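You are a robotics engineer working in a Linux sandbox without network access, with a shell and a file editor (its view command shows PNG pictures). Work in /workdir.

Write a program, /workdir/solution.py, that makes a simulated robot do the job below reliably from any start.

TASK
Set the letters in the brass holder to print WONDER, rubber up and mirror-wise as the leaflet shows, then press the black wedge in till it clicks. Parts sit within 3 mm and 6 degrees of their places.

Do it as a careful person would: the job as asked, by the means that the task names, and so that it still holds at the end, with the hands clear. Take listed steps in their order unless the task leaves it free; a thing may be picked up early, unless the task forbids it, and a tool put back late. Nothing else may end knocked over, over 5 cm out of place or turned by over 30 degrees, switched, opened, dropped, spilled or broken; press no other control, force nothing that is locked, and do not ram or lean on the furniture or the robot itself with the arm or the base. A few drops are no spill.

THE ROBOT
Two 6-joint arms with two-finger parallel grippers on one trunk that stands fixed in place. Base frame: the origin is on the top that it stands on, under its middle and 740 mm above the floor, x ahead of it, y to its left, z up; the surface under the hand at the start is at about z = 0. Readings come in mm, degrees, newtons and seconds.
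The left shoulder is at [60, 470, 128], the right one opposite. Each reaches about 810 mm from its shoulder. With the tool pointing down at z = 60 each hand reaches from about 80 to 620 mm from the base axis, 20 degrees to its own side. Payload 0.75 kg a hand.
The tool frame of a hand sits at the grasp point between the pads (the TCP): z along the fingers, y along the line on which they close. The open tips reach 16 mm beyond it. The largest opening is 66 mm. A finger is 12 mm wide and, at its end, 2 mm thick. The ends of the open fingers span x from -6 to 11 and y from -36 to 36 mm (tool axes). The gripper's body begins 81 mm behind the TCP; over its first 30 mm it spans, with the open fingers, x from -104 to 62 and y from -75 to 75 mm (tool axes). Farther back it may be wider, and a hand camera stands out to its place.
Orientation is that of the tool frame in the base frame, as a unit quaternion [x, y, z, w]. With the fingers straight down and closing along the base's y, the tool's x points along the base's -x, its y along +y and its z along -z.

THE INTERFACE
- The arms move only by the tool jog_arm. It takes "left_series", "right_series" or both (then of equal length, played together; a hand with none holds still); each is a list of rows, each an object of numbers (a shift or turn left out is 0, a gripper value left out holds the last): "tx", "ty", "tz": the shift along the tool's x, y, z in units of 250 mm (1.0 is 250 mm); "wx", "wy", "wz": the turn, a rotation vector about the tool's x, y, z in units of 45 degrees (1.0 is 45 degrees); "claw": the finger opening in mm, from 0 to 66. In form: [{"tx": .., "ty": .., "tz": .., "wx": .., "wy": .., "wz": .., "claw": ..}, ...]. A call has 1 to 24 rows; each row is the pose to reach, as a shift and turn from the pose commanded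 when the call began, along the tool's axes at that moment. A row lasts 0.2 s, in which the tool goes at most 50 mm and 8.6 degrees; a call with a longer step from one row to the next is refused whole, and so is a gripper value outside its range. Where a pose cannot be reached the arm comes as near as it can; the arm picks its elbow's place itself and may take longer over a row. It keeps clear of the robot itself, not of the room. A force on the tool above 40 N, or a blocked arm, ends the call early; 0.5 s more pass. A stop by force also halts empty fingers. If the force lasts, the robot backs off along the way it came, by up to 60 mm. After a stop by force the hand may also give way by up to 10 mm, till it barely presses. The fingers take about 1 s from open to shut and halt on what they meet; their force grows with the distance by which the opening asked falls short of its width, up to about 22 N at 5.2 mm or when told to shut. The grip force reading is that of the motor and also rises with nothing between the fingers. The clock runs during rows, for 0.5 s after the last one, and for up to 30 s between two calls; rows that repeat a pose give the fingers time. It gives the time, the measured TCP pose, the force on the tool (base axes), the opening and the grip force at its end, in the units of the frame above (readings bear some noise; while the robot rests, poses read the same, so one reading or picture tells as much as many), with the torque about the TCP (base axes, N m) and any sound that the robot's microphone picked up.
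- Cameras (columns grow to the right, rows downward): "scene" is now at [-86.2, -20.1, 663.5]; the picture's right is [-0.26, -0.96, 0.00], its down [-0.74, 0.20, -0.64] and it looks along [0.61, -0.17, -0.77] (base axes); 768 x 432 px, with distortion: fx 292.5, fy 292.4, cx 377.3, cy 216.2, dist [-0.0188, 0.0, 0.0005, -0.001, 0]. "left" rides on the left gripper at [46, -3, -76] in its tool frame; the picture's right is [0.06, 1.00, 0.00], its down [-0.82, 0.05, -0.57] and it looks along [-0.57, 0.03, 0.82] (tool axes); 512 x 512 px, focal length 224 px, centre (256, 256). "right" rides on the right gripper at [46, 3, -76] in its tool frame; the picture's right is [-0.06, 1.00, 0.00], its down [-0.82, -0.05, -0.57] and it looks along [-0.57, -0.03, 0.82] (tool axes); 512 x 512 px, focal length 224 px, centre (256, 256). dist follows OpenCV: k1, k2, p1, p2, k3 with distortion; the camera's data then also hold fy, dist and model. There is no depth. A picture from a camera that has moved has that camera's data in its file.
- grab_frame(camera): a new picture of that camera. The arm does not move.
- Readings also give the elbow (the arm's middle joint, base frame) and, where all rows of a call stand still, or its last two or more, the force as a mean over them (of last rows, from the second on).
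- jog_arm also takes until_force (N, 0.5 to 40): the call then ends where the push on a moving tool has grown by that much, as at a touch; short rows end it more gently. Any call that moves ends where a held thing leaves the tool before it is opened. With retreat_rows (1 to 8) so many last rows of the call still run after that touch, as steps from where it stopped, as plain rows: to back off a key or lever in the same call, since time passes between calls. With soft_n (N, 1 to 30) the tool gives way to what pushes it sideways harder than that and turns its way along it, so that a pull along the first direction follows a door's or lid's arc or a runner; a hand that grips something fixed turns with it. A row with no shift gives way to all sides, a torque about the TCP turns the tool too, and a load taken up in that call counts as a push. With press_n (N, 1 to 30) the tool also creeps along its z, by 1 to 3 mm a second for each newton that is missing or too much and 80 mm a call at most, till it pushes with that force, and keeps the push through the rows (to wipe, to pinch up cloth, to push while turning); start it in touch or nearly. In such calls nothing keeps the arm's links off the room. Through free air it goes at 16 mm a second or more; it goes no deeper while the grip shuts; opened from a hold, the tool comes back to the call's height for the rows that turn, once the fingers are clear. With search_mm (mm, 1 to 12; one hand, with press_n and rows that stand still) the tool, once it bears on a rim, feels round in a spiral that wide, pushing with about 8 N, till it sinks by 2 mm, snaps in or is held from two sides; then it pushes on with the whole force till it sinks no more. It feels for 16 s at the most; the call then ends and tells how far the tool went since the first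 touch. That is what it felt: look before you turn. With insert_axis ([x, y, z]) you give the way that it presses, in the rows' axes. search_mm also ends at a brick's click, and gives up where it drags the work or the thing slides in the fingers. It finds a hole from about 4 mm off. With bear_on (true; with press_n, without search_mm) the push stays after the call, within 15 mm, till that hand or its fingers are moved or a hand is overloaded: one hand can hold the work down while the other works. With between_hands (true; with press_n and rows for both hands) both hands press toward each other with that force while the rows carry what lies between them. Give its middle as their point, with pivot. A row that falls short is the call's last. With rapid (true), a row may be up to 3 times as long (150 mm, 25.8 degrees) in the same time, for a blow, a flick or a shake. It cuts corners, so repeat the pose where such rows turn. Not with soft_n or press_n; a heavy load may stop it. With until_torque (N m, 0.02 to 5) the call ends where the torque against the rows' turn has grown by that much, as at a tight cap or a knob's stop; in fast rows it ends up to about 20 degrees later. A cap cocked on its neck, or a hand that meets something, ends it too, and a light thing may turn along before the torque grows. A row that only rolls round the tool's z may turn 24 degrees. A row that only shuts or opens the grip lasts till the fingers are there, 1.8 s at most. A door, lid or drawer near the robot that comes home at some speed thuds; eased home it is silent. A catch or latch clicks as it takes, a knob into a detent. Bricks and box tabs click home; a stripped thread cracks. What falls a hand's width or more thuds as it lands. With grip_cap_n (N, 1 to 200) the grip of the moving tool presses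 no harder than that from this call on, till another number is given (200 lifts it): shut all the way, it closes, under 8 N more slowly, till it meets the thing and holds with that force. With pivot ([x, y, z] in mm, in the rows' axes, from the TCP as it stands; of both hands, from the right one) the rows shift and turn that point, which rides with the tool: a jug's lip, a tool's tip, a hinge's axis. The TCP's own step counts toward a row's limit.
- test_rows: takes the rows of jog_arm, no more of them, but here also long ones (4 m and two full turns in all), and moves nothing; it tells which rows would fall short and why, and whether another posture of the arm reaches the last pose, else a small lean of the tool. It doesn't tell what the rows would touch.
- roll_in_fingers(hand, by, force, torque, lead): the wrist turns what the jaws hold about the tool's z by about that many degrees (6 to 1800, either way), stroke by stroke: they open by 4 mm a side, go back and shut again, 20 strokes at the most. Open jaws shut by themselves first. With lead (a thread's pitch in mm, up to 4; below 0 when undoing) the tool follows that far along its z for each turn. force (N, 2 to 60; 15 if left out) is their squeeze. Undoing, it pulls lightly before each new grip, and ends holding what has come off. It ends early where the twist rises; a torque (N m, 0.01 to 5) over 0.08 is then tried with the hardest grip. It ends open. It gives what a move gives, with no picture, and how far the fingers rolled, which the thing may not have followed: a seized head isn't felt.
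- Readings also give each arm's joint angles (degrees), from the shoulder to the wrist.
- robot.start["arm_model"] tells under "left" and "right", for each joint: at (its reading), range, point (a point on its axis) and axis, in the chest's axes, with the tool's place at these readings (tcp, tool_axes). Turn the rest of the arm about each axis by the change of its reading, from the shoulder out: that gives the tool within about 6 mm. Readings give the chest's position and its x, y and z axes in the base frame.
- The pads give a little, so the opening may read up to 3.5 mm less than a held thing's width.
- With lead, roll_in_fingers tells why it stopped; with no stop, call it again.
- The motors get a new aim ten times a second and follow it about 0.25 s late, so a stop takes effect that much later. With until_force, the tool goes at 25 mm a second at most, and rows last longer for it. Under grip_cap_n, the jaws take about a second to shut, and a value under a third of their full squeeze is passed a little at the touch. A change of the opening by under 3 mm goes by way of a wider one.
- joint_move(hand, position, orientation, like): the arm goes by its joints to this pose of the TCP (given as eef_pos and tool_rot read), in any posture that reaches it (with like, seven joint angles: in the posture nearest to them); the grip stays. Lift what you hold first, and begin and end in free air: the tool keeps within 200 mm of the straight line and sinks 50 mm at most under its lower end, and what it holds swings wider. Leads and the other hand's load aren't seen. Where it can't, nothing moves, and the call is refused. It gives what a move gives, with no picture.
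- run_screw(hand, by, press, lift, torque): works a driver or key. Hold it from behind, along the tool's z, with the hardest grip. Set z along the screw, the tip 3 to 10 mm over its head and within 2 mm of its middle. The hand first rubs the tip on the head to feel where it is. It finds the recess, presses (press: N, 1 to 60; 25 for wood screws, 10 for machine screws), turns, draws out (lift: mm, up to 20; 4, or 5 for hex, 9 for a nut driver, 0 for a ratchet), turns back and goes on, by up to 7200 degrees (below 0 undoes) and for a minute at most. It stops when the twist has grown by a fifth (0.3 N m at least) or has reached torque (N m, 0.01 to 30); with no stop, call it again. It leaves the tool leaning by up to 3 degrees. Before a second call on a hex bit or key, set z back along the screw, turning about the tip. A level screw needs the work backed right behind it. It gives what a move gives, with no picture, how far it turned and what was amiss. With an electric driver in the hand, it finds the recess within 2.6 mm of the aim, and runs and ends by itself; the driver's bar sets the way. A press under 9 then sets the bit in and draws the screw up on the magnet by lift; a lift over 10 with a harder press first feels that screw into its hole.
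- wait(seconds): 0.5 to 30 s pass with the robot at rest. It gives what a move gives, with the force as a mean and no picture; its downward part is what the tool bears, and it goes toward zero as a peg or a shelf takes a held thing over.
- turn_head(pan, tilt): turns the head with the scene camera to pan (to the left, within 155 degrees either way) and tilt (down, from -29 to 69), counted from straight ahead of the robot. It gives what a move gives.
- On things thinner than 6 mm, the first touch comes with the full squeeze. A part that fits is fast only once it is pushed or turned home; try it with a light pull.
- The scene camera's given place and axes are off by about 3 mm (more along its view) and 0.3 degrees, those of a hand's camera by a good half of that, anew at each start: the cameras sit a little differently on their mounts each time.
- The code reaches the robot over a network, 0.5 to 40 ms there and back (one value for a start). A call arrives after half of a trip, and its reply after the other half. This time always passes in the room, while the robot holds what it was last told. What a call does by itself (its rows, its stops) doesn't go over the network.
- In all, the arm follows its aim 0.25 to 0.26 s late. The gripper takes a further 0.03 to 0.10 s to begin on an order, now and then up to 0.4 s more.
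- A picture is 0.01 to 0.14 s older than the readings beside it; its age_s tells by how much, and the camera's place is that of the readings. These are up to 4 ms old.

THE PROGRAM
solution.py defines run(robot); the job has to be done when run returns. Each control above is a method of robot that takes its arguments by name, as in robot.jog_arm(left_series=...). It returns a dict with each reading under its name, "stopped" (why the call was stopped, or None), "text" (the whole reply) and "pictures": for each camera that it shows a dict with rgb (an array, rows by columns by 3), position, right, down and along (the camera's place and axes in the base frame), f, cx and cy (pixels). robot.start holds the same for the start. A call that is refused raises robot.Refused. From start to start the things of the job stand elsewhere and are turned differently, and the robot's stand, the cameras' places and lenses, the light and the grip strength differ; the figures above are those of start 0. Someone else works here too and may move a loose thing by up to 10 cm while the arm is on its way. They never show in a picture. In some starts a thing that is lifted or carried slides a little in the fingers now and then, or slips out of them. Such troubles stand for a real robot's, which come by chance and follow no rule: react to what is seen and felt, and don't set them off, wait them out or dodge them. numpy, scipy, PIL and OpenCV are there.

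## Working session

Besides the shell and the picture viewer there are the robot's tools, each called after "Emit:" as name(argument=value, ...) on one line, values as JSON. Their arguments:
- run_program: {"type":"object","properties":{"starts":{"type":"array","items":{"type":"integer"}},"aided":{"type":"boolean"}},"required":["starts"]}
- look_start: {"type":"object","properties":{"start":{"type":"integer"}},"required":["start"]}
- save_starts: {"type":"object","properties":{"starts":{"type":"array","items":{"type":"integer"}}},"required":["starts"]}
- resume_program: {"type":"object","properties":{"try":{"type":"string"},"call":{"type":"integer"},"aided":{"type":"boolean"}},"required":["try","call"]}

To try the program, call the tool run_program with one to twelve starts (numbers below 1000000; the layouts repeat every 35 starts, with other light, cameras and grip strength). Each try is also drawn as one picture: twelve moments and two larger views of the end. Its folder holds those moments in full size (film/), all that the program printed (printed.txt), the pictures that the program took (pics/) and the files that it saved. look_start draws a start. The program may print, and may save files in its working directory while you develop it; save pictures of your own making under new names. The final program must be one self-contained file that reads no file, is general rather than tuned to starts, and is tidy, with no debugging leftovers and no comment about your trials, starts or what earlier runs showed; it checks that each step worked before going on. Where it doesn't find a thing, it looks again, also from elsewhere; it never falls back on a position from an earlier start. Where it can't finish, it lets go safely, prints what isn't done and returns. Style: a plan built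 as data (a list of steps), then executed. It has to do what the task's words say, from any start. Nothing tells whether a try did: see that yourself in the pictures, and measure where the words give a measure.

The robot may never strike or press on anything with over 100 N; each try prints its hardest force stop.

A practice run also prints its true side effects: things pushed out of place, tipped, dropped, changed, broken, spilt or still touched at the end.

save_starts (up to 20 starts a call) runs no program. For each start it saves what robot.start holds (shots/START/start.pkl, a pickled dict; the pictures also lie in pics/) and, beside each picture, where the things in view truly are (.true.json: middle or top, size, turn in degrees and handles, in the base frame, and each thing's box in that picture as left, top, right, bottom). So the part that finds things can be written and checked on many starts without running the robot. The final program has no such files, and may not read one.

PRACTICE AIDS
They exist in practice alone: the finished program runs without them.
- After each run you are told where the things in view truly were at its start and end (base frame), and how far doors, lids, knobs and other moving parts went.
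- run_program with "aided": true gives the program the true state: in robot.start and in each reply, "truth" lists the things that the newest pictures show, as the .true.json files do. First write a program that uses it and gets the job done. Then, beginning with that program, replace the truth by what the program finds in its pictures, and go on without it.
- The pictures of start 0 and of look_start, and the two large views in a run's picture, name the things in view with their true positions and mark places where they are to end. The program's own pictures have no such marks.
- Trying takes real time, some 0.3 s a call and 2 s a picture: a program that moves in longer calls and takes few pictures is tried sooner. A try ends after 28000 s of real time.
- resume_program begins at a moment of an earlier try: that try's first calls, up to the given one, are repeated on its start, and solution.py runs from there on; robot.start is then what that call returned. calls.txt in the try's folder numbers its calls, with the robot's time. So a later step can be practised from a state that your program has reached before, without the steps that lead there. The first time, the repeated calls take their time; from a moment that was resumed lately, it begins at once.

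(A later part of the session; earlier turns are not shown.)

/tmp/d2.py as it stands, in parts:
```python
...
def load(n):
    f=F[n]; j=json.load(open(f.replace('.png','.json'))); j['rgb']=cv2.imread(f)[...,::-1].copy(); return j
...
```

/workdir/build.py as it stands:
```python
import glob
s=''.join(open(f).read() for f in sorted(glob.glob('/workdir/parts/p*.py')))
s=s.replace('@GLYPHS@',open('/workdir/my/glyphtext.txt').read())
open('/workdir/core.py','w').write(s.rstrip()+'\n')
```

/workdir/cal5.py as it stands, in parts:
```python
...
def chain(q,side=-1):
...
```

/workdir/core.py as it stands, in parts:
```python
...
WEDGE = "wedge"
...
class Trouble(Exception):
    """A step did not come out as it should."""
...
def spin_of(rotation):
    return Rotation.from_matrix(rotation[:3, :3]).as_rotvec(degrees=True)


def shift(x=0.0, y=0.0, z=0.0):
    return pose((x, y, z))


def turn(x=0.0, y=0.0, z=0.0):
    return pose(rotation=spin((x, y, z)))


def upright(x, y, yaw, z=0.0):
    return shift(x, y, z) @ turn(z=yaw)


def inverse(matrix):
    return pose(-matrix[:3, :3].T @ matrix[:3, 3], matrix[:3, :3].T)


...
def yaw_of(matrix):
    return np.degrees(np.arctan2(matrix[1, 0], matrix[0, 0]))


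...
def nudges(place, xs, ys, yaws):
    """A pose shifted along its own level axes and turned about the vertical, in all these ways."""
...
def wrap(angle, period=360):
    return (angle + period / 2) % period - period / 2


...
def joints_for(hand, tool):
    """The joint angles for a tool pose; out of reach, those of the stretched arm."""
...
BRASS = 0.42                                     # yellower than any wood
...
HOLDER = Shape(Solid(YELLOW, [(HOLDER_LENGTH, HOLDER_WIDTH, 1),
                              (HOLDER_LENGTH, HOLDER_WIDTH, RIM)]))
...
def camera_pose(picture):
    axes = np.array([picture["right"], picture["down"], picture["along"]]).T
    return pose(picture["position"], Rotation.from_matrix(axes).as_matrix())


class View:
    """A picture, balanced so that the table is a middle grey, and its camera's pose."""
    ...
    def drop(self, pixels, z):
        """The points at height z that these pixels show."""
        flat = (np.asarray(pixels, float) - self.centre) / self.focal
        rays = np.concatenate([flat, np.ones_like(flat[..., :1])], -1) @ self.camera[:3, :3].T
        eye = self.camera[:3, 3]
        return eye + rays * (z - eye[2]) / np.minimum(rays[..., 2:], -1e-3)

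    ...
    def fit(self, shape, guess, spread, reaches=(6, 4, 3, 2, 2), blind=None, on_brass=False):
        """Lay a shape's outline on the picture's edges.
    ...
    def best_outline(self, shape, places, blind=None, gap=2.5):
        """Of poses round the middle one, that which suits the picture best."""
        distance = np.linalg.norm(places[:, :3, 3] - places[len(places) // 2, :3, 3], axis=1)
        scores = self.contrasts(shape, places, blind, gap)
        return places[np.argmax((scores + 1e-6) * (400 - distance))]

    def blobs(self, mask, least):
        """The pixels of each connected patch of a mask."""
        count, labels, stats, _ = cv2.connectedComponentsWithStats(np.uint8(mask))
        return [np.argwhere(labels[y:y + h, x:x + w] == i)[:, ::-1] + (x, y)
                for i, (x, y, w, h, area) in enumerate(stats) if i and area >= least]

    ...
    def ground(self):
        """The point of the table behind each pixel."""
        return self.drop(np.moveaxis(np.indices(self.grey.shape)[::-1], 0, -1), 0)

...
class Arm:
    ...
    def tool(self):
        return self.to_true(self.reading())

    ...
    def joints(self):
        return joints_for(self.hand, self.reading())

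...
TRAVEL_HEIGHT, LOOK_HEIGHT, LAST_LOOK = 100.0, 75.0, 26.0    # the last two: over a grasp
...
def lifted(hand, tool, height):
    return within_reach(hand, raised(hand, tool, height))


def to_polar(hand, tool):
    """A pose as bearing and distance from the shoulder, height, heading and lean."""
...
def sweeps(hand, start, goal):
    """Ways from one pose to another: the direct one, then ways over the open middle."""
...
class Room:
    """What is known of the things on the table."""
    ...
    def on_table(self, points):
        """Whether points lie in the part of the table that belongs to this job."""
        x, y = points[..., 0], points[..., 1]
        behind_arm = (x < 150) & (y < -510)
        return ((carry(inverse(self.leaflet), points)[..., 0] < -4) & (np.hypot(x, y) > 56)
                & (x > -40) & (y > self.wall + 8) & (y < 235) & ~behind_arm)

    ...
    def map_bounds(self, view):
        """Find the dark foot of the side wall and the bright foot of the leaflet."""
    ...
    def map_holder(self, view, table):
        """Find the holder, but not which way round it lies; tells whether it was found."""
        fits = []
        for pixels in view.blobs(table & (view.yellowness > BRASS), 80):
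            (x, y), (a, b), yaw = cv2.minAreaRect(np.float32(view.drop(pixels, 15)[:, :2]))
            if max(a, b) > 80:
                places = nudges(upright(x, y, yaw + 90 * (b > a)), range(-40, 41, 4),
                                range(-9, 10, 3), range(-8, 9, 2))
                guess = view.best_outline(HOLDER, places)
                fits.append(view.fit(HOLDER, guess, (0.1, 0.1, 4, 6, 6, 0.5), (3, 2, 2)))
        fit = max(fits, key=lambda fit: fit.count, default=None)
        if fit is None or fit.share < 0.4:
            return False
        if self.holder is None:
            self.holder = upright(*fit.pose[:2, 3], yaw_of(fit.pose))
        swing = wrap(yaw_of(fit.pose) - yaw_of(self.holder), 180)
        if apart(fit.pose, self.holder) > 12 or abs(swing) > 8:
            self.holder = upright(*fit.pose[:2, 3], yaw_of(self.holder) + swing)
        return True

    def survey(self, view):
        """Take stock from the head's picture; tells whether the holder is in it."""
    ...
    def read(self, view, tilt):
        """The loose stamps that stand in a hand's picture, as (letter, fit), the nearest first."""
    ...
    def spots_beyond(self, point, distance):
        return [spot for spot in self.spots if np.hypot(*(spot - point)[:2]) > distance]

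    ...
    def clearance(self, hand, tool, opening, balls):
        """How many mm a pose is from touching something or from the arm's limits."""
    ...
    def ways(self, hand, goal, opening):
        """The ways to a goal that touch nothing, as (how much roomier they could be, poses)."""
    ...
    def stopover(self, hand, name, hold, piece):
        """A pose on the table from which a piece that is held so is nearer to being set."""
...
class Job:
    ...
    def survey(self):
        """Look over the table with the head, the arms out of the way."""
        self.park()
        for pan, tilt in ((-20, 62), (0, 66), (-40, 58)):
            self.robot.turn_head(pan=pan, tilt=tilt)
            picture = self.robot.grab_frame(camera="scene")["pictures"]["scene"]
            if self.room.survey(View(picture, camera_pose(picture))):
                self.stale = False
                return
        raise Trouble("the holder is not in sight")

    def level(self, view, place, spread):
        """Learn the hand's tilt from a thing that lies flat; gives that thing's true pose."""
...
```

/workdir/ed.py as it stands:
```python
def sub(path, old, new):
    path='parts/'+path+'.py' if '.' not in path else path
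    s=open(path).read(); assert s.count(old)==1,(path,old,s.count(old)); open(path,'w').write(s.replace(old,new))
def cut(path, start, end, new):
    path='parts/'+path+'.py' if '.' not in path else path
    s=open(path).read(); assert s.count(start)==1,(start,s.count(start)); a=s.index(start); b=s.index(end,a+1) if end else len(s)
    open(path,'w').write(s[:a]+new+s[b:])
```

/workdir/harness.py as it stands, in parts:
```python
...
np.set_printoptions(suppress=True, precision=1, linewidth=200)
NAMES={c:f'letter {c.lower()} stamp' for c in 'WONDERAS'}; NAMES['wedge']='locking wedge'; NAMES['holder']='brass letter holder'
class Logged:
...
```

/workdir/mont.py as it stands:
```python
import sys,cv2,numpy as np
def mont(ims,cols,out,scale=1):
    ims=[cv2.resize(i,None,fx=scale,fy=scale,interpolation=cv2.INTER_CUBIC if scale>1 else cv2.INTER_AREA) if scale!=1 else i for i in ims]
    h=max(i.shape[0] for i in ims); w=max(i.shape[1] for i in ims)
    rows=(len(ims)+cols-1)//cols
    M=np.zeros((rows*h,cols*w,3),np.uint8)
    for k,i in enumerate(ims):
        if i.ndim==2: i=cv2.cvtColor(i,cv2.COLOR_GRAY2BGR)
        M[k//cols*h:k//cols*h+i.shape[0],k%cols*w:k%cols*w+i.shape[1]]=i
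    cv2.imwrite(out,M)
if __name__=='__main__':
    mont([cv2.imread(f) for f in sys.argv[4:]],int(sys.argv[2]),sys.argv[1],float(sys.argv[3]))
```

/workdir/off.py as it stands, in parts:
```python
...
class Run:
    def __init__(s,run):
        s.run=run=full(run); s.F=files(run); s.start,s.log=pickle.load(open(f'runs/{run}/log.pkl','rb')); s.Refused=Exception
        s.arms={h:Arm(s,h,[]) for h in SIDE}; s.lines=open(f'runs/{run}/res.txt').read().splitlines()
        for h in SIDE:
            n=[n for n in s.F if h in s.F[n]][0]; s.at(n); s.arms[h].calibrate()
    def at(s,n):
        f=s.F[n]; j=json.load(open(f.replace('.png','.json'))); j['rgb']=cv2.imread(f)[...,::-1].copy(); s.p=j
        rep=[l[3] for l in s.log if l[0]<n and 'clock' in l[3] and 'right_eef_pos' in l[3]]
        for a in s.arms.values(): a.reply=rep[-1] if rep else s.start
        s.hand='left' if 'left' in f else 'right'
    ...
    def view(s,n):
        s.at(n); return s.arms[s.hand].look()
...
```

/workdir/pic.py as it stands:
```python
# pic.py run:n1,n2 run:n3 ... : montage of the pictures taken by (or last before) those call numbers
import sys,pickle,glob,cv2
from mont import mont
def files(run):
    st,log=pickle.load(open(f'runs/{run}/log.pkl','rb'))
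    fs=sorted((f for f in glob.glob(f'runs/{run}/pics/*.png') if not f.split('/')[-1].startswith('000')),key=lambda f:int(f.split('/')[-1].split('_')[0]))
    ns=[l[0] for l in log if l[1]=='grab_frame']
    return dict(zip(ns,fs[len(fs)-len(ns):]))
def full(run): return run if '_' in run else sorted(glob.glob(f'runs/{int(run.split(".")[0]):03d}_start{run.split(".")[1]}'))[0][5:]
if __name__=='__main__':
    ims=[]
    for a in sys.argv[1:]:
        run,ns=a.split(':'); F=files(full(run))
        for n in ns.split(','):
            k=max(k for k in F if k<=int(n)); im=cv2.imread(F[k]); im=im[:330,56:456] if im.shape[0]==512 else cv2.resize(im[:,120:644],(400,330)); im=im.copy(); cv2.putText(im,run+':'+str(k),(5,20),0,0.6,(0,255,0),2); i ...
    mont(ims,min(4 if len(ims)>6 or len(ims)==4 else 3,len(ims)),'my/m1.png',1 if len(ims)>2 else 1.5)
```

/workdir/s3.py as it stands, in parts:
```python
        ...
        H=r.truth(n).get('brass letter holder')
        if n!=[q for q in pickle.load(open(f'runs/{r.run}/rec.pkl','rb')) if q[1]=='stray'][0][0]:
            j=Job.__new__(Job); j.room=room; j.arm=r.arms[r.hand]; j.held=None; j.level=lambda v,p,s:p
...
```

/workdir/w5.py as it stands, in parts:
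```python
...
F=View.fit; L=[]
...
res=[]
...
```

```bash
cd /workdir && cat > h1.py <<'E'
from off import *
import glob,os
N='brass letter holder'
for d in sorted(glob.glob('runs/02[4-9]_*')+glob.glob('runs/03*')):
    if not os.path.exists(d+'/log.pkl'): continue
    try: st,log=pickle.load(open(d+'/log.pkl','rb')); F=files(d[5:])
    except Exception as e: continue
    lines=open(d+'/res.txt').read().splitlines()
    for n,f in F.items():
        if 'scene' not in f: continue
        cnt=sum(1 for l in lines if 'check_row ->' in l and int(l.split()[0])<n)
        if cnt<2: continue
        T={t['name']:t for t in [l for l in log if l[0]==n][0][3].get('truth') or []}
        if N not in T: continue
        j=json.load(open(f.replace('.png','.json'))); j['rgb']=cv2.imread(f)[...,::-1].copy()
        v=View(j,camera_pose(j)); room=Room({}); room.map_bounds(v); table=room.on_table(v.ground())&(v.blind==0)
        h=upright(*T[N]['centre'][:2],T[N]['yaw']); out=[]
        for pixels in v.blobs(table&(v.yellowness>BRASS),80):
            (x,y),(a,b),yaw=cv2.minAreaRect(np.float32(v.drop(pixels,15)[:,:2]))
            if max(a,b)>80:
                places=nudges(upright(x,y,yaw+90*(b>a)),range(-40,41,4),range(-9,10,3),range(-8,9,2))
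                g=v.best_outline(HOLDER,places); fit=v.fit(HOLDER,g,(0.1,0.1,4,6,6,0.5),(3,2,2))
                out.append('len %.0f share %.2f n %d err %s %.0f'%(max(a,b),fit.share,fit.count,(inverse(h)@fit.pose)[:2,3],wrap(yaw_of(fit.pose)-yaw_of(h),180)))
        print(d[5:],n,cnt,out)
E
python3 h1.py
```

```text
024_start29 310 5 []
024_start29 312 5 []
024_start29 314 5 ['len 151 share 0.95 n 20 err [0.5 6.8] 0']
024_start31 184 6 ['len 150 share 0.89 n 25 err [ 5.7 -3.7] 1']
024_start31 186 6 ['len 150 share 0.89 n 25 err [ 5.7 -3.7] 1']
024_start31 257 6 ['len 150 share 0.86 n 24 err [ 5.7 -3.6] 1']
024_start31 259 6 ['len 150 share 0.86 n 24 err [ 5.8 -3.7] 1']
024_start31 261 6 ['len 150 share 0.86 n 24 err [ 5.7 -3.7] 1']
024_start33 396 6 ['len 149 share 0.92 n 24 err [-2.7  1.7] 0']
024_start34 118 2 ['len 149 share 1.00 n 25 err [ 1.5 -4.9] 0']
025_start18 361 6 ['len 150 share 0.68 n 21 err [5.1 2.6] 1']
025_start18 694 6 ['len 150 share 0.68 n 21 err [5.3 2.6] 1']
025_start18 1080 6 ['len 150 share 0.65 n 20 err [5.2 2.6] 1']
025_start18 1234 6 ['len 150 share 0.71 n 22 err [5.3 2.6] 1']
025_start18 1604 6 ['len 150 share 0.65 n 20 err [5.2 2.7] 1']
025_start18 1779 6 ['len 150 share 0.65 n 20 err [5.3 2.6] 1']
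025_start39 182 6 ['len 156 share 0.85 n 22 err [4.9 0.6] 0']
026_start45 104 3 ['len 160 share 1.00 n 30 err [ 3.6 -1.6] -0']
026_start47 139 4 []
026_start47 141 4 []
026_start47 143 4 ['len 82 share 1.00 n 21 err [-1.8  1. ] -0']
026_start48 226 6 ['len 149 share 0.77 n 23 err [-4.  -1.9] -1']
026_start48 233 6 ['len 150 share 0.77 n 23 err [-1.6 -2. ] -1']
026_start48 253 6 ['len 150 share 0.77 n 23 err [-1.6 -2. ] -1']
026_start48 266 6 ['len 150 share 0.77 n 23 err [-1.8 -1.9] -1']
026_start51 479 5 ['len 155 share 1.00 n 27 err [ 1.7 -1.9] 1']
026_start53 160 2 ['len 150 share 0.94 n 30 err [0.5 2.5] 0']
026_start66 190 6 ['len 150 share 0.86 n 25 err [-0.6 -0.2] -0']
026_start66 192 6 ['len 150 share 0.90 n 26 err [-0.6 -0.1] -0']
026_start66 266 6 ['len 150 share 0.83 n 24 err [-0.7 -0. ] -0']
026_start66 268 6 ['len 149 share 0.86 n 25 err [-0.7 -0.1] -0']
026_start66 270 6 ['len 150 share 0.93 n 27 err [-0.7 -0.1] -0']
026_start79 416 6 ['len 152 share 0.67 n 20 err [-1.4 -2.5] 0']
026_start79 1030 6 ['len 152 share 0.67 n 20 err [-1.4 -2.5] 0']
026_start79 1037 6 ['len 152 share 0.67 n 20 err [-1.5 -2.5] 0']
026_start79 1044 6 ['len 152 share 0.67 n 20 err [-1.5 -2.5] 0']
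027_start48 185 5 ['len 149 share 0.80 n 24 err [-0.8 -1.4] 0']
027_start48 234 6 ['len 150 share 0.80 n 24 err [-0.9 -1.4] 0']
027_start48 358 6 ['len 150 share 0.73 n 22 err [-1.6 -1.3] -0']
027_start48 369 6 ['len 150 share 0.80 n 24 err [-1.5 -1.4] -0']
027_start48 371 6 ['len 150 share 0.77 n 23 err [-1.6 -1.3] -0']
027_start48 456 6 ['len 150 share 0.77 n 23 err [-1.4 -1.4] -0']
027_start48 463 6 ['len 150 share 0.77 n 23 err [-1.7 -1.3] -0']
027_start48 465 6 ['len 150 share 0.83 n 25 err [-1.6 -1.4] -0']
027_start48 549 6 ['len 150 share 0.80 n 24 err [-1.6 -1.4] -0']
027_start48 551 6 ['len 150 share 0.73 n 22 err [-1.5 -1.3] -0']
027_start48 553 6 ['len 150 share 0.77 n 23 err [-1.5 -1.4] -0']
027_start48 639 6 ['len 148 share 0.83 n 25 err [-3.9 -1.4] -0']
027_start48 641 6 ['len 150 share 0.73 n 22 err [-1.5 -1.4] -0']
027_start48 643 6 ['len 150 share 0.80 n 24 err [-1.6 -1.3] -0']
027_start48 731 6 ['len 149 share 0.73 n 22 err [-1.7 -1.3] -0']
027_start48 733 6 ['len 150 share 0.73 n 22 err [-1.5 -1.4] -0']
027_start48 735 6 ['len 150 share 0.73 n 22 err [-1.5 -1.4] -0']
027_start48 827 6 ['len 150 share 0.77 n 23 err [-1.5 -1.4] -0']
027_start48 829 6 ['len 150 share 0.77 n 23 err [-1.5 -1.3] -0']
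027_start48 831 6 ['len 150 share 0.73 n 22 err [-1.6 -1.3] -0']
027_start48 917 6 ['len 150 share 0.77 n 23 err [-1.6 -1.4] -0']
027_start48 919 6 ['len 150 share 0.80 n 24 err [-1.5 -1.3] -0']
027_start48 921 6 ['len 150 share 0.73 n 22 err [-1.6 -1.3] -0']
027_start48 1011 6 ['len 150 share 0.80 n 24 err [-1.5 -1.3] -0']
027_start48 1013 6 ['len 150 share 0.77 n 23 err [-1.4 -1.4] -0']
027_start48 1015 6 ['len 150 share 0.73 n 22 err [-1.5 -1.3] -0']
027_start51 284 3 ['len 155 share 1.00 n 27 err [ 1.7 -1.7] 0']
027_start53 187 4 ['len 150 share 0.81 n 26 err [0.4 2.4] 1']
027_start79 294 3 ['len 152 share 0.87 n 26 err [-2.1 -2.4] 0']
027_start79 322 3 ['len 153 share 0.83 n 25 err [-2.  -2.5] 0']
027_start79 324 3 ['len 152 share 0.83 n 25 err [-2.1 -2.6] 0']
027_start79 326 3 ['len 153 share 0.83 n 25 err [-2.1 -2.5] 0']
027_start79 418 3 ['len 152 share 0.83 n 25 err [-2.1 -2.5] 0']
027_start79 428 3 ['len 152 share 0.83 n 25 err [-2.1 -2.5] 0']
027_start79 436 3 ['len 152 share 0.83 n 25 err [-2.  -2.5] 0']
027_start79 518 3 ['len 152 share 0.87 n 26 err [-2.  -2.5] 0']
027_start79 530 3 ['len 153 share 0.83 n 25 err [-2.1 -2.5] 0']
027_start79 535 3 ['len 153 share 0.83 n 25 err [-2.  -2.5] 0']
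027_start79 617 3 ['len 152 share 0.83 n 25 err [-2.1 -2.5] 0']
027_start79 627 3 ['len 152 share 0.87 n 26 err [-2.  -2.5] 0']
027_start79 635 3 ['len 152 share 0.83 n 25 err [-2.1 -2.5] 0']
027_start79 716 3 ['len 153 share 0.83 n 25 err [-2.  -2.5] 0']
027_start79 726 3 ['len 152 share 0.83 n 25 err [-2.1 -2.5] 0']
027_start79 734 3 ['len 152 share 0.83 n 25 err [-2.  -2.5] 0']
027_start79 816 3 ['len 152 share 0.83 n 25 err [-2.  -2.5] 0']
027_start79 826 3 ['len 152 share 0.83 n 25 err [-2.1 -2.5] 0']
027_start79 831 3 ['len 152 share 0.83 n 25 err [-2.1 -2.5] 0']
028_start1 145 3 ['len 150 share 0.87 n 20 err [-5.9  0.7] -0']
028_start10 115 3 ['len 157 share 1.00 n 24 err [-5.8  0.9] 0']
028_start11 80 2 ['len 150 share 1.00 n 24 err [ 0.5 -3.8] -0']
028_start2 138 4 ['len 152 share 0.77 n 23 err [-1.2 -7.2] 0']
028_start3 88 2 ['len 147 share 0.88 n 21 err [-4.8  1.4] 1']
028_start4 160 4 ['len 152 share 0.86 n 19 err [0.7 0.9] -1']
028_start8 109 3 ['len 81 share 0.67 n 20 err [ 2.3 -6.5] -0']
030_start10 242 4 ['len 156 share 1.00 n 24 err [-5.8  1. ] 0']
030_start10 333 5 ['len 156 share 1.00 n 24 err [-5.8  0.9] 0']
030_start10 416 6 ['len 156 share 1.00 n 24 err [-5.8  0.9] 0']
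030_start10 595 6 ['len 154 share 1.00 n 24 err [-5.   0.7] 0']
030_start10 597 6 ['len 154 share 1.00 n 24 err [-5.1  0.8] 0']
030_start10 699 6 ['len 156 share 1.00 n 24 err [-5.6  0.9] 0']
030_start10 704 6 ['len 156 share 1.00 n 24 err [-5.6  0.9] 0']
030_start10 709 6 ['len 156 share 1.00 n 24 err [-5.7  0.9] 0']
030_start10 714 6 ['len 156 share 1.00 n 24 err [-5.6  0.8] 0']
030_start17 256 2 ['len 157 share 1.00 n 26 err [-5.2  2.9] -1']
030_start17 353 3 ['len 157 share 1.00 n 26 err [-5.2  3.7] -0']
030_start17 419 4 ['len 159 share 1.00 n 26 err [-5.3  3.7] 0']
030_start2 86 2 ['len 152 share 0.90 n 27 err [-4.1 -7.3] 0']
030_start2 96 2 ['len 151 share 0.87 n 26 err [-4.2 -7.3] 0']
030_start2 179 3 ['len 152 share 0.80 n 24 err [-4.6 -7. ] 0']
030_start2 274 6 ['len 151 share 0.63 n 19 err [-1.3 -6.8] 0']
030_start20 214 4 ['len 156 share 0.85 n 22 err [-1.2  6.3] 1']
030_start20 312 6 ['len 156 share 0.73 n 19 err [-1.3  6.2] 0']
030_start20 382 6 ['len 156 share 0.73 n 19 err [-1.4  6.2] 0']
030_start20 395 6 ['len 155 share 0.73 n 19 err [-1.4  6.2] 0']
030_start20 400 6 ['len 156 share 0.73 n 19 err [-1.3  6.2] 0']
030_start20 464 6 ['len 156 share 0.77 n 20 err [-1.2  6.2] 0']
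030_start20 557 6 ['len 156 share 0.69 n 18 err [-1.   6.2] 0']
030_start8 140 4 ['len 90 share 0.73 n 22 err [ 2.5 -7.8] 0']
030_start8 148 4 ['len 90 share 0.67 n 20 err [ 2.4 -7.7] 0']
030_start8 169 4 ['len 90 share 0.63 n 19 err [ 2.5 -7.6] 0']
030_start8 180 4 ['len 90 share 0.80 n 24 err [ 2.6 -8.2] -0']
030_start8 192 4 ['len 90 share 0.70 n 21 err [ 2.4 -7.7] 0']
030_start8 213 4 ['len 90 share 0.73 n 22 err [ 2.4 -7.9] 0']
030_start8 236 4 ['len 90 share 0.73 n 22 err [ 2.4 -8. ] 1']
030_start8 249 4 ['len 90 share 0.63 n 19 err [ 2.5 -7.5] 0']
030_start8 272 4 ['len 90 share 0.67 n 20 err [ 2.4 -7.8] 0']
030_start8 291 4 ['len 90 share 0.67 n 20 err [ 2.5 -7.8] 1']
031_start10 286 4 ['len 156 share 1.00 n 24 err [-5.7  1.1] 0']
031_start10 385 5 ['len 156 share 1.00 n 24 err [-5.6  1.1] 0']
031_start10 393 5 ['len 156 share 1.00 n 24 err [-5.6  1.2] 0']
031_start10 403 5 ['len 156 share 1.00 n 24 err [-5.6  1.2] 0']
031_start10 411 5 ['len 156 share 1.00 n 24 err [-5.5  1.1] 0']
031_start10 442 5 ['len 157 share 1.00 n 24 err [-5.5  1.1] 0']
031_start10 450 5 ['len 156 share 1.00 n 24 err [-5.6  1.1] 0']
031_start10 460 5 ['len 156 share 1.00 n 24 err [-5.5  1.1] 0']
031_start10 468 5 ['len 156 share 1.00 n 24 err [-5.5  1.1] 0']
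031_start10 499 5 ['len 157 share 1.00 n 24 err [-5.5  1.2] 0']
031_start10 507 5 ['len 156 share 1.00 n 24 err [-5.5  1.1] 0']
031_start10 517 5 ['len 156 share 1.00 n 24 err [-5.5  1.2] 0']
031_start10 525 5 ['len 156 share 1.00 n 24 err [-5.5  1.2] 0']
031_start10 556 5 ['len 156 share 1.00 n 24 err [-5.7  1.1] 0']
031_start10 564 5 ['len 156 share 1.00 n 24 err [-5.6  1.2] 0']
031_start10 595 5 ['len 157 share 1.00 n 24 err [-5.8  1.1] 0']
031_start10 640 6 ['len 157 share 1.00 n 24 err [-5.8  1.1] 0']
031_start14 243 2 ['len 152 share 0.96 n 23 err [1.9 2.4] 0']
031_start14 260 2 ['len 152 share 1.00 n 24 err [1.6 2.7] 0']
031_start14 268 2 ['len 152 share 0.92 n 22 err [1.9 2.8] 1']
031_start14 361 3 ['len 152 share 0.96 n 23 err [1.8 2.2] 0']
031_start14 371 3 ['len 152 share 0.92 n 22 err [2.1 2.1] 0']
031_start14 394 3 ['len 152 share 0.96 n 23 err [1.  2.9] 1']
031_start14 404 3 ['len 152 share 0.92 n 22 err [0.9 2.9] 1']
031_start14 435 3 ['len 152 share 0.92 n 22 err [0.8 2.8] 0']
031_start14 512 4 ['len 152 share 0.88 n 21 err [1.  2.6] 0']
031_start14 652 6 ['len 152 share 0.79 n 19 err [1.  1.5] 0']
031_start3 304 3 ['len 150 share 0.93 n 26 err [-5.   1.3] -0']
031_start3 309 3 ['len 150 share 0.96 n 27 err [-5.   1.3] -0']
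031_start3 316 3 ['len 150 share 1.00 n 28 err [-4.8  1.3] -0']
031_start3 408 4 ['len 150 share 0.86 n 24 err [-4.9  0.3] -0']
031_start3 413 4 ['len 149 share 0.89 n 25 err [-4.9  0.6] -0']
031_start3 440 4 ['len 150 share 1.00 n 28 err [-5.1  0.3] -0']
031_start3 513 6 ['len 150 share 0.89 n 25 err [-4.9  0.6] -0']
031_start8 137 4 ['len 151 share 0.67 n 20 err [ 2.7 -6.7] 0']
031_start8 162 4 ['len 151 share 0.67 n 20 err [ 2.8 -6.7] 0']
031_start8 178 4 ['len 151 share 0.70 n 21 err [ 2.7 -6.7] 0']
031_start8 211 4 ['len 151 share 0.63 n 19 err [ 2.7 -6.5] 0']
031_start8 220 4 ['len 151 share 0.70 n 21 err [ 2.7 -6.6] 0']
031_start8 234 4 ['len 151 share 0.67 n 20 err [ 2.8 -6.5] 0']
031_start8 247 4 ['len 151 share 0.63 n 19 err [ 2.7 -6.5] 0']
032_start1 112 2 ['len 102 share 0.91 n 21 err [-5.8  0.7] -0']
032_start1 127 2 ['len 102 share 0.91 n 21 err [-8.4  0.6] 0']
032_start1 162 2 ['len 150 share 0.91 n 21 err [-9.4  0.8] 0']
032_start1 281 4 []
032_start1 283 4 []
032_start1 285 4 []
032_start1 287 4 []
032_start1 289 4 []
032_start1 291 4 []
032_start1 293 4 []
032_start1 295 4 []
032_start1 297 4 []
032_start1 299 4 []
032_start1 301 4 []
032_start1 303 4 []
032_start1 305 4 []
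032_start1 307 4 []
032_start1 309 4 []
032_start1 311 4 []
032_start1 313 4 []
032_start1 315 4 []
032_start1 317 4 []
032_start1 319 4 []
032_start1 321 4 []
032_start1 323 4 []
032_start1 325 4 []
032_start1 327 4 []
032_start1 329 4 []
032_start1 331 4 []
032_start1 333 4 []
032_start1 335 4 []
032_start1 337 4 ['len 81 share 0.88 n 22 err [-10.4  -1.8] 0']
032_start1 347 4 []
032_start1 349 4 []
032_start1 351 4 []
032_start1 353 4 []
032_start1 355 4 []
032_start1 357 4 []
032_start11 106 3 ['len 150 share 0.96 n 23 err [ 0.8 -3.4] -1']
032_start11 121 3 ['len 150 share 0.96 n 23 err [ 0.8 -3.3] -1']
032_start11 151 3 ['len 150 share 1.00 n 24 err [ 0.6 -3.5] -0']
032_start11 231 4 ['len 150 share 1.00 n 24 err [ 0.7 -3.6] -0']
032_start11 375 5 ['len 147 share 0.92 n 22 err [ 0.5 -3.5] -0']
032_start11 388 5 ['len 147 share 0.92 n 22 err [ 0.6 -3.4] -0']
032_start11 415 5 ['len 150 share 0.92 n 22 err [ 0.6 -3.6] -0']
032_start11 464 6 ['len 151 share 0.88 n 21 err [ 0.5 -3.7] -0']
032_start11 479 6 ['len 151 share 0.92 n 22 err [ 0.7 -3.7] -0']
032_start11 497 6 ['len 151 share 0.83 n 20 err [ 0.5 -3.6] -0']
032_start11 515 6 ['len 151 share 0.92 n 22 err [ 0.6 -3.8] -0']
032_start11 548 6 ['len 151 share 0.92 n 22 err [ 0.7 -3.8] -0']
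032_start12 218 4 []
032_start12 220 4 []
032_start12 222 4 ['len 88 share 0.90 n 18 err [ 3.7 -1.9] -0']
032_start12 240 4 []
032_start12 242 4 []
032_start12 244 4 ['len 94 share 0.95 n 19 err [ 3.  -1.8] -0']
032_start12 282 4 []
032_start12 284 4 []
032_start12 286 4 ['len 96 share 1.00 n 20 err [ 3.7 -2. ] -0']
032_start12 421 6 []
032_start12 423 6 []
032_start12 425 6 ['len 160 share 1.00 n 20 err [ 3.7 -1.7] -0']
032_start4 216 3 ['len 150 share 0.86 n 19 err [1.1 1.1] -2']
032_start4 228 3 ['len 151 share 0.86 n 19 err [1.2 0.9] -1']
032_start4 253 3 ['len 150 share 0.73 n 16 err [1.1 0.5] -1']
032_start4 360 6 ['len 151 share 0.95 n 21 err [1.  2.7] 0']
032_start7 241 3 ['len 156 share 1.00 n 23 err [-2.2 -5.2] -1']
032_start8 404 4 ['len 150 share 0.67 n 20 err [ 2.5 -6.9] 0']
032_start8 541 6 ['len 151 share 0.80 n 24 err [ 2.4 -8.5] -1']
```

```bash
cd /workdir && cp -r parts my/parts_ctx11a && python3 - <<'E'
from ed import *
sub('p4','''        for pixels in view.blobs(table & (view.yellowness > BRASS), 80):
            (x, y), (a, b), yaw = cv2.minAreaRect(np.float32(view.drop(pixels, 15)[:, :2]))
            if max(a, b) > 80:
                places = nudges(upright(x, y, yaw + 90 * (b > a)), range(-40, 41, 4),
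                                range(-9, 10, 3), range(-8, 9, 2))
''','''        brass = cv2.morphologyEx(np.uint8(view.yellowness > BRASS), cv2.MORPH_CLOSE, np.ones((9, 9)))
        for pixels in view.blobs(table * brass, 80):
            (x, y), (a, b), yaw = cv2.minAreaRect(np.float32(view.drop(pixels, 15)[:, :2]))
            if max(a, b) > 55:
                places = nudges(upright(x, y, yaw + 90 * (b > a)), range(-52, 53, 4),
                                range(-9, 10, 3), range(-12, 13, 2))
''')
E
python3 build.py; cat > h1.py <<'E'
from off import *
import glob,os
N='brass letter holder'; res=[]
for d in sorted(glob.glob('runs/02[4-9]_*')+glob.glob('runs/03*')):
    if not os.path.exists(d+'/log.pkl'): continue
    try: st,log=pickle.load(open(d+'/log.pkl','rb')); F=files(d[5:])
    except Exception as e: continue
    lines=open(d+'/res.txt').read().splitlines(); done=set()
    for n,f in F.items():
        if 'scene' not in f: continue
        cnt=sum(1 for l in lines if 'check_row ->' in l and int(l.split()[0])<n)
        T={t['name']:t for t in [l for l in log if l[0]==n][0][3].get('truth') or []}
        if N not in T: continue
        j=json.load(open(f.replace('.png','.json')))
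        key=(cnt,round(j['along'][1],1))
        if key in done: continue
        done.add(key)
        j['rgb']=cv2.imread(f)[...,::-1].copy()
        v=View(j,camera_pose(j)); room=Room({}); room.map_bounds(v); table=room.on_table(v.ground())&(v.blind==0)
        h=upright(*T[N]['centre'][:2],T[N]['yaw'])
        ok=room.map_holder(v,table)
        if ok: e=(*(inverse(h)@room.holder)[:2,3],wrap(yaw_of(room.holder)-yaw_of(h),180)); res.append(e)
        if not ok or max(map(abs,e[:2]))>9 or abs(e[2])>3: print(d[5:],n,cnt,ok and np.array(e))
print(len(res),np.abs(res).mean(0))
E
python3 h1.py
```

```text
025_start42 8 0 [12.1 -5.5  0.3]
032_start12 220 4 False
032_start12 421 6 False
032_start12 423 6 False
159 [3.1 2.9 0.4]
```

```bash
cd /workdir && python3 pic.py 32.12:220,421,425,222; grep -v "push\|  fit" runs/032_start12/res.txt | sed -n '/^42[0-9]/,$p' | cut -c1-240 | head -60
```

```text
425   656  survey -> S(335,-409,94) A(273,-30,-86) strangers [(298, 233), (415, 218), (319, 227), (391, -119), (393, -38)] H [374.3 -85.7  -3.4] [ 0.   0.  -6.7]
425   656  pick wedge
427   661   sight_holder -> [374.  -87.8  -3.4] [ 0.   0.  -6.7] 
429   664   study -> S(335,-409,94) A(272,-27,-86) wedge(411,-45,-3,L90) strangers [(298, 233), (415, 218), (319, 227)] off [ 0.1 -0.3 -0.3  1.7 -0.8  1.7]
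429   664   view_wedge -> lean 90 [411.9 -45.8   7. ] [-85.6  57.   85.6] [[400.0, -33.0, 7.0], 90, -95.0]
435   679   study -> S(335,-409,94) A(272,-27,-86) wedge(404,-48,-44,L90) strangers [(298, 233), (415, 218), (319, 227)] off [ 0.1 -0.1 -0.1 -0.2  0.3 -1.5]
435   679   sight_piece -> [404.3 -48.4   6.6] [-82.9  59.3  82.9] true [400. -33.   0.] [ -0.  -0. -95.]
438   682   sight_piece -> [403.8 -48.4   6.3] [-83.   59.3  83. ] true [400. -33.   0.] [ -0.  -0. -95.]
444   691   take -> wedge True w 21.1
445   691  pick -> wedge left w 21.1 direct 0 hold [-12.7  -0.1  21.5] pitch -55
445   691  put_down wedge
445   691   !! put_down the left arm has no clear way
445   691  recover 
446   694  put_down wedge
446   694   !! put_down the left arm has no clear way
446   694  recover 
446   694  put_down wedge
446   694   !! put_down the left arm has no clear way
446   694  recover 
446   694  put_down wedge
446   694   !! put_down the left arm has no clear way
446   694  recover 
446   694  put_down wedge
446   694   !! put_down the left arm has no clear way
446   694  recover 
446   694  put_down wedge
446   694   !! put_down the left arm has no clear way
446   694  recover 
446   694  put_down wedge
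446   694   !! put_down the left arm has no clear way
446   694  recover 
446   694  put_down wedge
446   694   !! put_down the left arm has no clear way
446   694  recover 
446   694  put_down wedge
446   694   !! put_down the left arm has no clear way
446   694  recover 
446   694  put_down wedge
446   694   !! put_down the left arm has no clear way
446   694  recover 
446   694  put_down wedge
446   694   !! put_down the left arm has no clear way
446   694  recover 
446   694  put_down wedge
446   694   !! put_down the left arm has no clear way
```

View /workdir/my/m1.png

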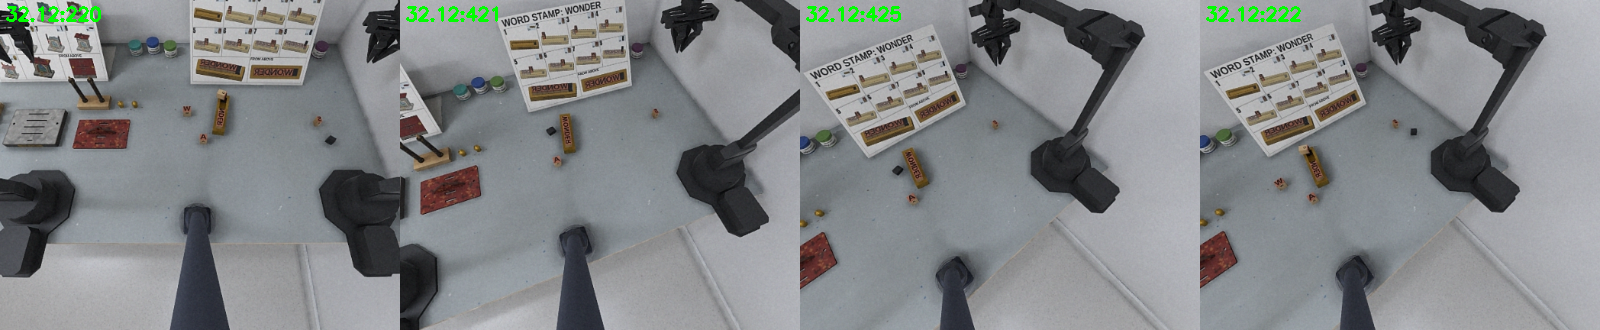

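```bash
cd /workdir && python3 - <<'E'
from ed import *
sub('p4','''        brass = cv2.morphologyEx(np.uint8(view.yellowness > BRASS), cv2.MORPH_CLOSE, np.ones((9, 9)))
        for pixels in view.blobs(table * brass, 80):
''','''        masks = [view.yellowness > BRASS] + [view.warmth > 0.3] * bool(self.row)
        for pixels in itertools.chain(*(view.blobs(table & mask, 80) for mask in masks)):
''')
sub('p4','if max(a, b) > 55:','if max(a, b) > 65:')
E
python3 build.py; sed -i 's/    ok=room.map_holder(v,table)/    room.row=list(ROW[:cnt]); ok=room.map_holder(v,table)/' h1.py; python3 h1.py
```

```text
025_start42 8 0 [12.1 -5.5  0.3]
028_start1 145 3 [-9.5  0.7 -0.2]
162 [3.2 2.9 0.4]
```

```bash
cd /workdir && python3 - <<'E'
from ed import *
sub('p5','''            if self.room.survey(View(picture, camera_pose(picture))):
                self.stale = False
                return
        raise Trouble("the holder is not in sight")
''','''            if self.room.survey(View(picture, camera_pose(picture))):
                break
        if self.room.holder is None:
            raise Trouble("the holder is not in sight")
        self.stale = False
''')
E
python3 build.py; cat > h2.py <<'E'
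from off import *
r=Run('32.12'); r.at(445)
rec=[x for x in pickle.load(open(f'runs/{r.run}/rec.pkl','rb')) if x[0]==445][0][4]
for a in r.arms.values(): a.can_take=lambda *a:True
room=Room(r.arms); j=json.load(open(r.F[425].replace('.png','.json'))); j['rgb']=cv2.imread(r.F[425])[...,::-1].copy(); room.survey(View(j,camera_pose(j)))
room.holder=rec['holder']; room.row=list(rec['row']); room.spots=room.spots_beyond(np.array([400,-40,0]),40)
arm=r.arms['left']; hold=rec['hold']
print(room.leaflet[:3,3], yaw_of(room.leaflet), room.spots, arm.tool()[:3,3], arm.joints())
goal=room.stopover('left',WEDGE,hold,arm.tool()@inverse(hold))
print(goal[:3,3],spin_of(goal), joints_for('left',goal@hold))
g=lifted('left',goal@hold,45); hand='left'; opening=21
start, above = (lifted(hand, tool, max(0, TRAVEL_HEIGHT - tool[2, 3])) for tool in (arm.tool(), g))
balls=room.balls()
print(to_polar(hand,start),to_polar(hand,above))
for tools in sweeps(hand,start,above):
    print(np.array([room.clearance(hand,t,opening,balls) for t in [start]+tools]).round())
    print(np.array([joints_for(hand,t)[4] for t in [start]+tools]).round())
E
python3 h2.py
```

```text
[ 519. -200.    0.] -1.0 [array([ 343.4, -415.6,   16. ]), array([271.7, -22.3,  16. ]), array([ 318.6, -106.7,   16. ])] [394.1 -14.8  77.7] [ -52.    30.4   82.   -17.3   35.8 -148.2]
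[229.2 -89.3   0.3] [  1.6   4.1 -42.2] [ -84.3   34.8   95.6   80.3   32.4 -107.6]
[-55.  574.  -28.  107.8   1.4  34.4   0.4] [-76.6 532.3 -28.  -42.2  -0.  -52.   -0. ]
[ 24.  30.  37.  43.  50.  48.  38.  29.  22.  17.  13.  12.  12.  14.  18.  25.  33.  43.  54.  46.  29.  13.  -9. -12.   1.  13.]
[38. 44. 51. 57. 64. 69. 75. 79. 84. 87. 90. 91. 92. 91. 89. 87. 83. 79. 75. 70. 65. 60. 54. 49. 43. 38.]
[24. 27. 30. 34. 31. 26. 22. 19. 15. 12. 32. 52. 55. 50. 46. 42. 38. 35. 33. 31. 30. 30. 31. 32. 34. 36. 35. 34. 35. 36. 37. 40. 51. 45. 39. 33. 28. 24. 22. 18. 13.]
[38. 41. 44. 48. 51. 55. 59. 63. 67. 71. 71. 71. 71. 71. 71. 71. 71. 71. 71. 71. 71. 71. 71. 71. 71. 71. 71. 71. 71. 71. 71. 71. 65. 59. 53. 47. 42. 38. 36. 36. 38.]
[24. 27. 30. 34. 31. 26. 22. 19. 15. 12. 32. 51. 55. 51. 47. 43. 39. 36. 34. 32. 31. 31. 31. 33. 34. 37. 36. 36. 36. 37. 52. 45. 41. 36. 32. 28. 26. 19. 13.]
[38. 41. 44. 48. 51. 55. 59. 63. 67. 71. 71. 71. 71. 71. 71. 71. 71. 71. 71. 71. 71. 71. 71. 71. 71. 71. 71. 71. 71. 71. 66. 60. 55. 50. 46. 42. 40. 38. 38.]
[24. 28. 33. 35. 30. 26. 22. 19. 16. 14. 12. 32. 52. 72. 72. 71. 70. 69. 69. 68. 68. 68. 68. 69. 69. 70. 71. 71. 71. 71. 71. 72. 73. 68. 60. 53. 46. 39. 33. 28. 24. 18. 13.]
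[38. 42. 47. 51. 57. 62. 67. 73. 78. 84. 89. 89. 89. 89. 89. 89. 89. 89. 89. 89. 89. 89. 89. 89. 89. 89. 89. 89. 89. 89. 89. 89. 89. 82. 74. 67. 60. 53. 47. 42. 38. 37. 38.]
[24. 28. 33. 35. 30. 26. 22. 19. 16. 14. 12. 32. 51. 70. 72. 71. 71. 70. 70. 69. 69. 69. 69. 70. 70. 71. 72. 72. 72. 72. 72. 68. 62. 55. 49. 42. 36. 31. 27. 19. 13.]
[38. 42. 47. 51. 57. 62. 67. 73. 78. 84. 89. 89. 89. 89. 89. 89. 89. 89. 89. 89. 89. 89. 89. 89. 89. 89. 89. 89. 89. 89. 89. 82. 76. 69. 63. 56. 50. 45. 41. 39. 38.]
```

```bash
cd /workdir && sed -i 's/^arm=r.arms/room.spots=[np.array([x,y,16.]) for x,y in [(298, 233), (415, 218), (319, 227)]]; room.pieces={"S":upright(335,-409,94),"A":upright(272,-27,-86)}\narm=r.arms/' h2.py && python3 h2.py | head -8; grep -n "test_rows" runs/032_start12/calls.txt | tail -3; tail -12 runs/032_start12/calls.txt | cut -c1-200
```

```text
[ 519. -200.    0.] -1.0 [array([298., 233.,  16.]), array([415., 218.,  16.]), array([319., 227.,  16.])] [394.1 -14.8  77.7] [ -52.    30.4   82.   -17.3   35.8 -148.2]
[229.2 -89.3   0.3] [  1.6   4.1 -42.2] [ -84.3   34.8   95.6   80.3   32.4 -107.6]
[-55.  574.  -28.  107.8   1.4  34.4   0.4] [-76.6 532.3 -28.  -42.2  -0.  -52.   -0. ]
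[ 24.  30.  37.  43.  50.  48.  38.  29.  22.  17.  13.  12.  12.  14.  18.  25.  33.  43.  54.  46.  29.  13.  -9. -12.   1.  13.]
[38. 44. 51. 57. 64. 69. 75. 79. 84. 87. 90. 91. 92. 91. 89. 87. 83. 79. 75. 70. 65. 60. 54. 49. 43. 38.]
[24. 27. 30. 34. 31. 26. 22. 19. 15. 12. 32. 52. 55. 50. 46. 42. 38. 35. 33. 31. 30. 30. 31. 32. 34. 36. 35. 34. 35. 36. 37. 40. 51. 45. 39. 33. 28. 24. 22. 18. 13.]
[38. 41. 44. 48. 51. 55. 59. 63. 67. 71. 71. 71. 71. 71. 71. 71. 71. 71. 71. 71. 71. 71. 71. 71. 71. 71. 71. 71. 71. 71. 71. 71. 65. 59. 53. 47. 42. 38. 36. 36. 38.]
[24. 27. 30. 34. 31. 26. 22. 19. 15. 12. 32. 51. 55. 51. 47. 43. 39. 36. 34. 32. 31. 31. 31. 33. 34. 37. 36. 36. 36. 37. 52. 45. 41. 36. 32. 28. 26. 19. 13.]
401:401 619.6 s test_rows
402:402 619.6 s test_rows
403:403 619.7 s test_rows
437 682.5 s jog_arm
438 682.5 s grab_frame
439 684.5 s jog_arm
440 685.6 s jog_arm
441 686.8 s jog_arm
442 687.9 s jog_arm
443 689.1 s jog_arm
444 691.4 s jog_arm
445 691.4 s grab_frame
446 694.4 s jog_arm
447 713.8 s jog_arm
448 717.5 s jog_arm
```

```bash
cd /workdir && cat >> h2.py <<'E'
print('-----')
rng=np.random.default_rng(0)
for i in range(12):
    h=hold@turn(*rng.normal(0,1.5,3))@shift(*rng.normal(0,1,3)); arm.offsets=rng.normal(0,1,6)
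    t=time.time(); goal=room.stopover('left',WEDGE,h,arm.tool()@inverse(h)); g=lifted('left',goal@h,45)
    ok=any(room.ways('left',g,21)); print(goal[:3,3],spin_of(goal),ok,'%.1f'%(time.time()-t))
    if not ok:
        start, above = (lifted(hand, tool, max(0, TRAVEL_HEIGHT - tool[2, 3])) for tool in (arm.tool(), g))
        for tools in sweeps(hand,start,above):
            print(np.array([room.clearance(hand,t,opening,balls) for t in [start]+tools]).round())
            print(np.array([joints_for(hand,t)[5] for t in [start]+tools]).round())
E
python3 h2.py | sed -n '/-----/,$p' | head -50
```

```text
-----
[230.2 -88.9   0.3] [  3.9   3.2 -99.4] True 1.4
[229.2 -89.2   0.4] [  1.6   4.5 -46.3] True 0.1
[ 259.  -149.8    0.3] [  0.5   4.1 -13.4] True 0.1
[230.2 -88.9   0.3] [   4.     3.2 -102.8] True 1.5
[ 229.4 -149.9    0.2] [  0.3   2.3 -10.3] True 0.1
[ 228.6 -119.7    0.4] [ 0.6  6.  -9.2] False 0.1
[ 26.  34.  41.  48.  40.  26.  12.   0. -10. -19. -26. -32. -36. -37. -37. -35. -32. -26. -19. -10.   1.  13.  17.]
[-151. -148. -145. -143. -141. -138. -135. -133. -129. -125. -121. -116. -112. -107. -103.  -99.  -95.  -91.  -87.  -88.  -90.  -91.  -93.]
[ 26.  29.  32.  30.  25.  21.  17.  13.  10.   7.  26.  45.  55.  53.  49.  44.  41.  38.  35.  34.  33.  32.  32.  33.  35.  38.  38.  38.  54.  50.  51.  50.  50.  43.  22.   6.  -7. -22.  -9.
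  17.]
[-151. -153. -155. -157. -159. -160. -161. -163. -164. -165. -158. -152. -146. -139. -133. -126. -120. -114. -107. -101.  -94.  -88.  -82.  -75.  -69.  -62.  -56.  -50.  -55.  -60.  -65.  -70.  -75.
  -80.  -84.  -88.  -91.  -93.  -94.  -93.]
[ 26.  29.  32.  30.  25.  21.  17.  13.  10.   7.  26.  45.  55.  54.  49.  45.  42.  39.  37.  35.  34.  34.  35.  36.  38.  55.  55.  55.  55.  55.  45.  27.   8.  -8. -22.  -4.  17.]
[-151. -153. -155. -157. -159. -160. -161. -163. -164. -165. -158. -152. -146. -139. -133. -126. -120. -114. -107. -101.  -95.  -88.  -82.  -76.  -69.  -73.  -77.  -80.  -83.  -86.  -89.  -91.  -93.
  -94.  -94.  -94.  -93.]
[ 26.  30.  34.  28.  24.  20.  16.  13.  11.   9.   7.  26.  45.  64.  73.  72.  72.  71.  71.  70.  70.  70.  70.  71.  72.  72.  73.  74.  74.  71.  67.  64.  61.  59.  43.  21.   6.  -5. -19.
  -9.  17.]
[-151. -154. -156. -158. -159. -160. -162. -163. -163. -164. -165. -158. -152. -146. -139. -133. -126. -120. -114. -107. -101.  -94.  -88.  -82.  -75.  -69.  -62.  -56.  -50.  -53.  -58.  -62.  -67.
  -71.  -76.  -81.  -85.  -88.  -91.  -93.  -93.]
[ 26.  30.  34.  28.  24.  20.  16.  13.  11.   9.   7.  26.  45.  64.  74.  73.  73.  72.  72.  72.  72.  72.  72.  73.  74.  75.  72.  70.  68.  66.  64.  46.  26.   8.  -5. -20.  -4.  17.]
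[-151. -154. -156. -158. -159. -160. -162. -163. -163. -164. -165. -158. -152. -146. -139. -133. -126. -120. -114. -107. -101.  -95.  -88.  -82.  -76.  -69.  -72.  -74.  -77.  -80.  -82.  -85.  -87.
  -89.  -91.  -93.  -94.  -93.]
[ 228.8 -119.8    0.4] [ 0.6  5.1 -8. ] False 0.1
[ 26.  34.  42.  49.  37.  23.   9.  -2. -13. -21. -28. -32. -35. -35. -34. -30. -24. -17.  -7.   4.  16.  13.]
[-151. -148. -145. -142. -140. -137. -134. -131. -127. -123. -118. -114. -109. -104. -100.  -96.  -92.  -88.  -89.  -91.  -93.  -95.]
[ 26.  29.  32.  31.  26.  22.  18.  15.  12.   9.  28.  47.  55.  53.  48.  44.  41.  38.  35.  33.  32.  32.  32.  34.  35.  38.  38.  37.  54.  52.  50.  49.  49.  31.  13.  -4. -18. -15.  13.]
[-151. -153. -155. -157. -158. -160. -161. -162. -163. -164. -158. -151. -145. -139. -132. -126. -119. -113. -107. -100.  -94.  -87.  -81.  -75.  -68.  -62.  -55.  -49.  -54.  -60.  -66.  -72.  -77.
  -82.  -87.  -91.  -93.  -95.  -95.]
[ 26.  29.  32.  31.  26.  22.  18.  15.  12.   9.  28.  47.  55.  53.  49.  45.  42.  39.  37.  35.  34.  34.  35.  36.  38.  55.  55.  54.  54.  55.  35.  16.  -4. -19. -10.  13.]
[-151. -153. -155. -157. -158. -160. -161. -162. -163. -164. -158. -151. -145. -139. -132. -126. -119. -113. -107. -100.  -94.  -88.  -81.  -75.  -68.  -73.  -77.  -80.  -84.  -87.  -90.  -92.  -94.
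  -95.  -95.  -95.]
[ 26.  30.  35.  30.  25.  21.  18.  15.  13.  10.   9.  28.  47.  66.  73.  72.  72.  71.  70.  70.  70.  70.  70.  71.  72.  72.  74.  74.  74.  71.  67.  63.  60.  58.  45.  22.   7.  -4. -18.
 -13.  13.]
[-151. -153. -155. -157. -159. -160. -161. -162. -163. -164. -164. -158. -151. -145. -139. -132. -126. -119. -113. -107. -100.  -94.  -87.  -81.  -75.  -68.  -62.  -55.  -49.  -53.  -57.  -61.  -66.
  -71.  -76.  -81.  -85.  -89.  -92.  -94.  -95.]
[ 26.  30.  35.  30.  25.  21.  18.  15.  13.  10.   9.  28.  47.  66.  74.  73.  73.  72.  72.  72.  72.  72.  72.  73.  74.  75.  72.  69.  67.  65.  64.  46.  26.   9.  -4. -19.  -8.  13.]
[-151. -153. -155. -157. -159. -160. -161. -162. -163. -164. -164. -158. -151. -145. -139. -132. -126. -119. -113. -107. -100.  -94.  -88.  -81.  -75.  -68.  -71.  -74.  -76.  -79.  -82.  -85.  -87.
  -90.  -92.  -93.  -94.  -95.]
[ 229.2 -119.8    0.2] [  0.4   3.3 -14.1] False 1.4
[ 26.  33.  41.  48.  42.  28.  15.   4.  -6. -14. -21. -26. -29. -30. -29. -27. -22. -16.  -8.   2.  13.  16.   4.]
[-147. -145. -142. -140. -137. -135. -132. -130. -126. -122. -118. -114. -109. -105. -101.  -96.  -92.  -89.  -89.  -90.  -91.  -93.  -95.]
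[ 26.  29.  32.  35.  35.  30.  26.  22.  19.  15.  35.  54.  55.  51.  46.  43.  39.  36.  34.  33.  32.  32.  32.  34.  36.  39.  38.  37.  54.  51.  50.  48.  48.  32.  10.  -5. -18. -24.   4.]
[-147. -150. -152. -154. -155. -157. -158. -160. -161. -162. -155. -149. -143. -136. -130. -124. -117. -111. -104.  -98.  -92.  -85.  -79.  -72.  -66.  -60.  -53.  -47.  -52.  -58.  -63.  -69.  -75.
  -80.  -85.  -89.  -92.  -94.  -95.]
[ 26.  29.  32.  35.  35.  30.  26.  22.  19.  15.  34.  54.  55.  51.  47.  43.  40.  38.  36.  34.  34.  34.  35.  36.  38.  55.  54.  54.  53.  54.  33.  14.  -5. -19. -19.   4.]
[-147. -150. -152. -154. -155. -157. -158. -160. -161. -162. -156. -149. -143. -136. -130. -124. -117. -111. -104.  -98.  -92.  -85.  -79.  -73.  -66.  -70.  -74.  -78.  -82.  -85.  -88.  -90.  -93.
  -94.  -95.  -95.]
[ 26.  30.  34.  38.  33.  29.  25.  22.  20.  17.  15.  35.  54.  73.  72.  72.  71.  70.  70.  70.  70.  70.  70.  71.  72.  73.  74.  73.  73.  71.  66.  63.  60.  57.  46.  21.   5.  -5. -18.
 -22.   4.]
```

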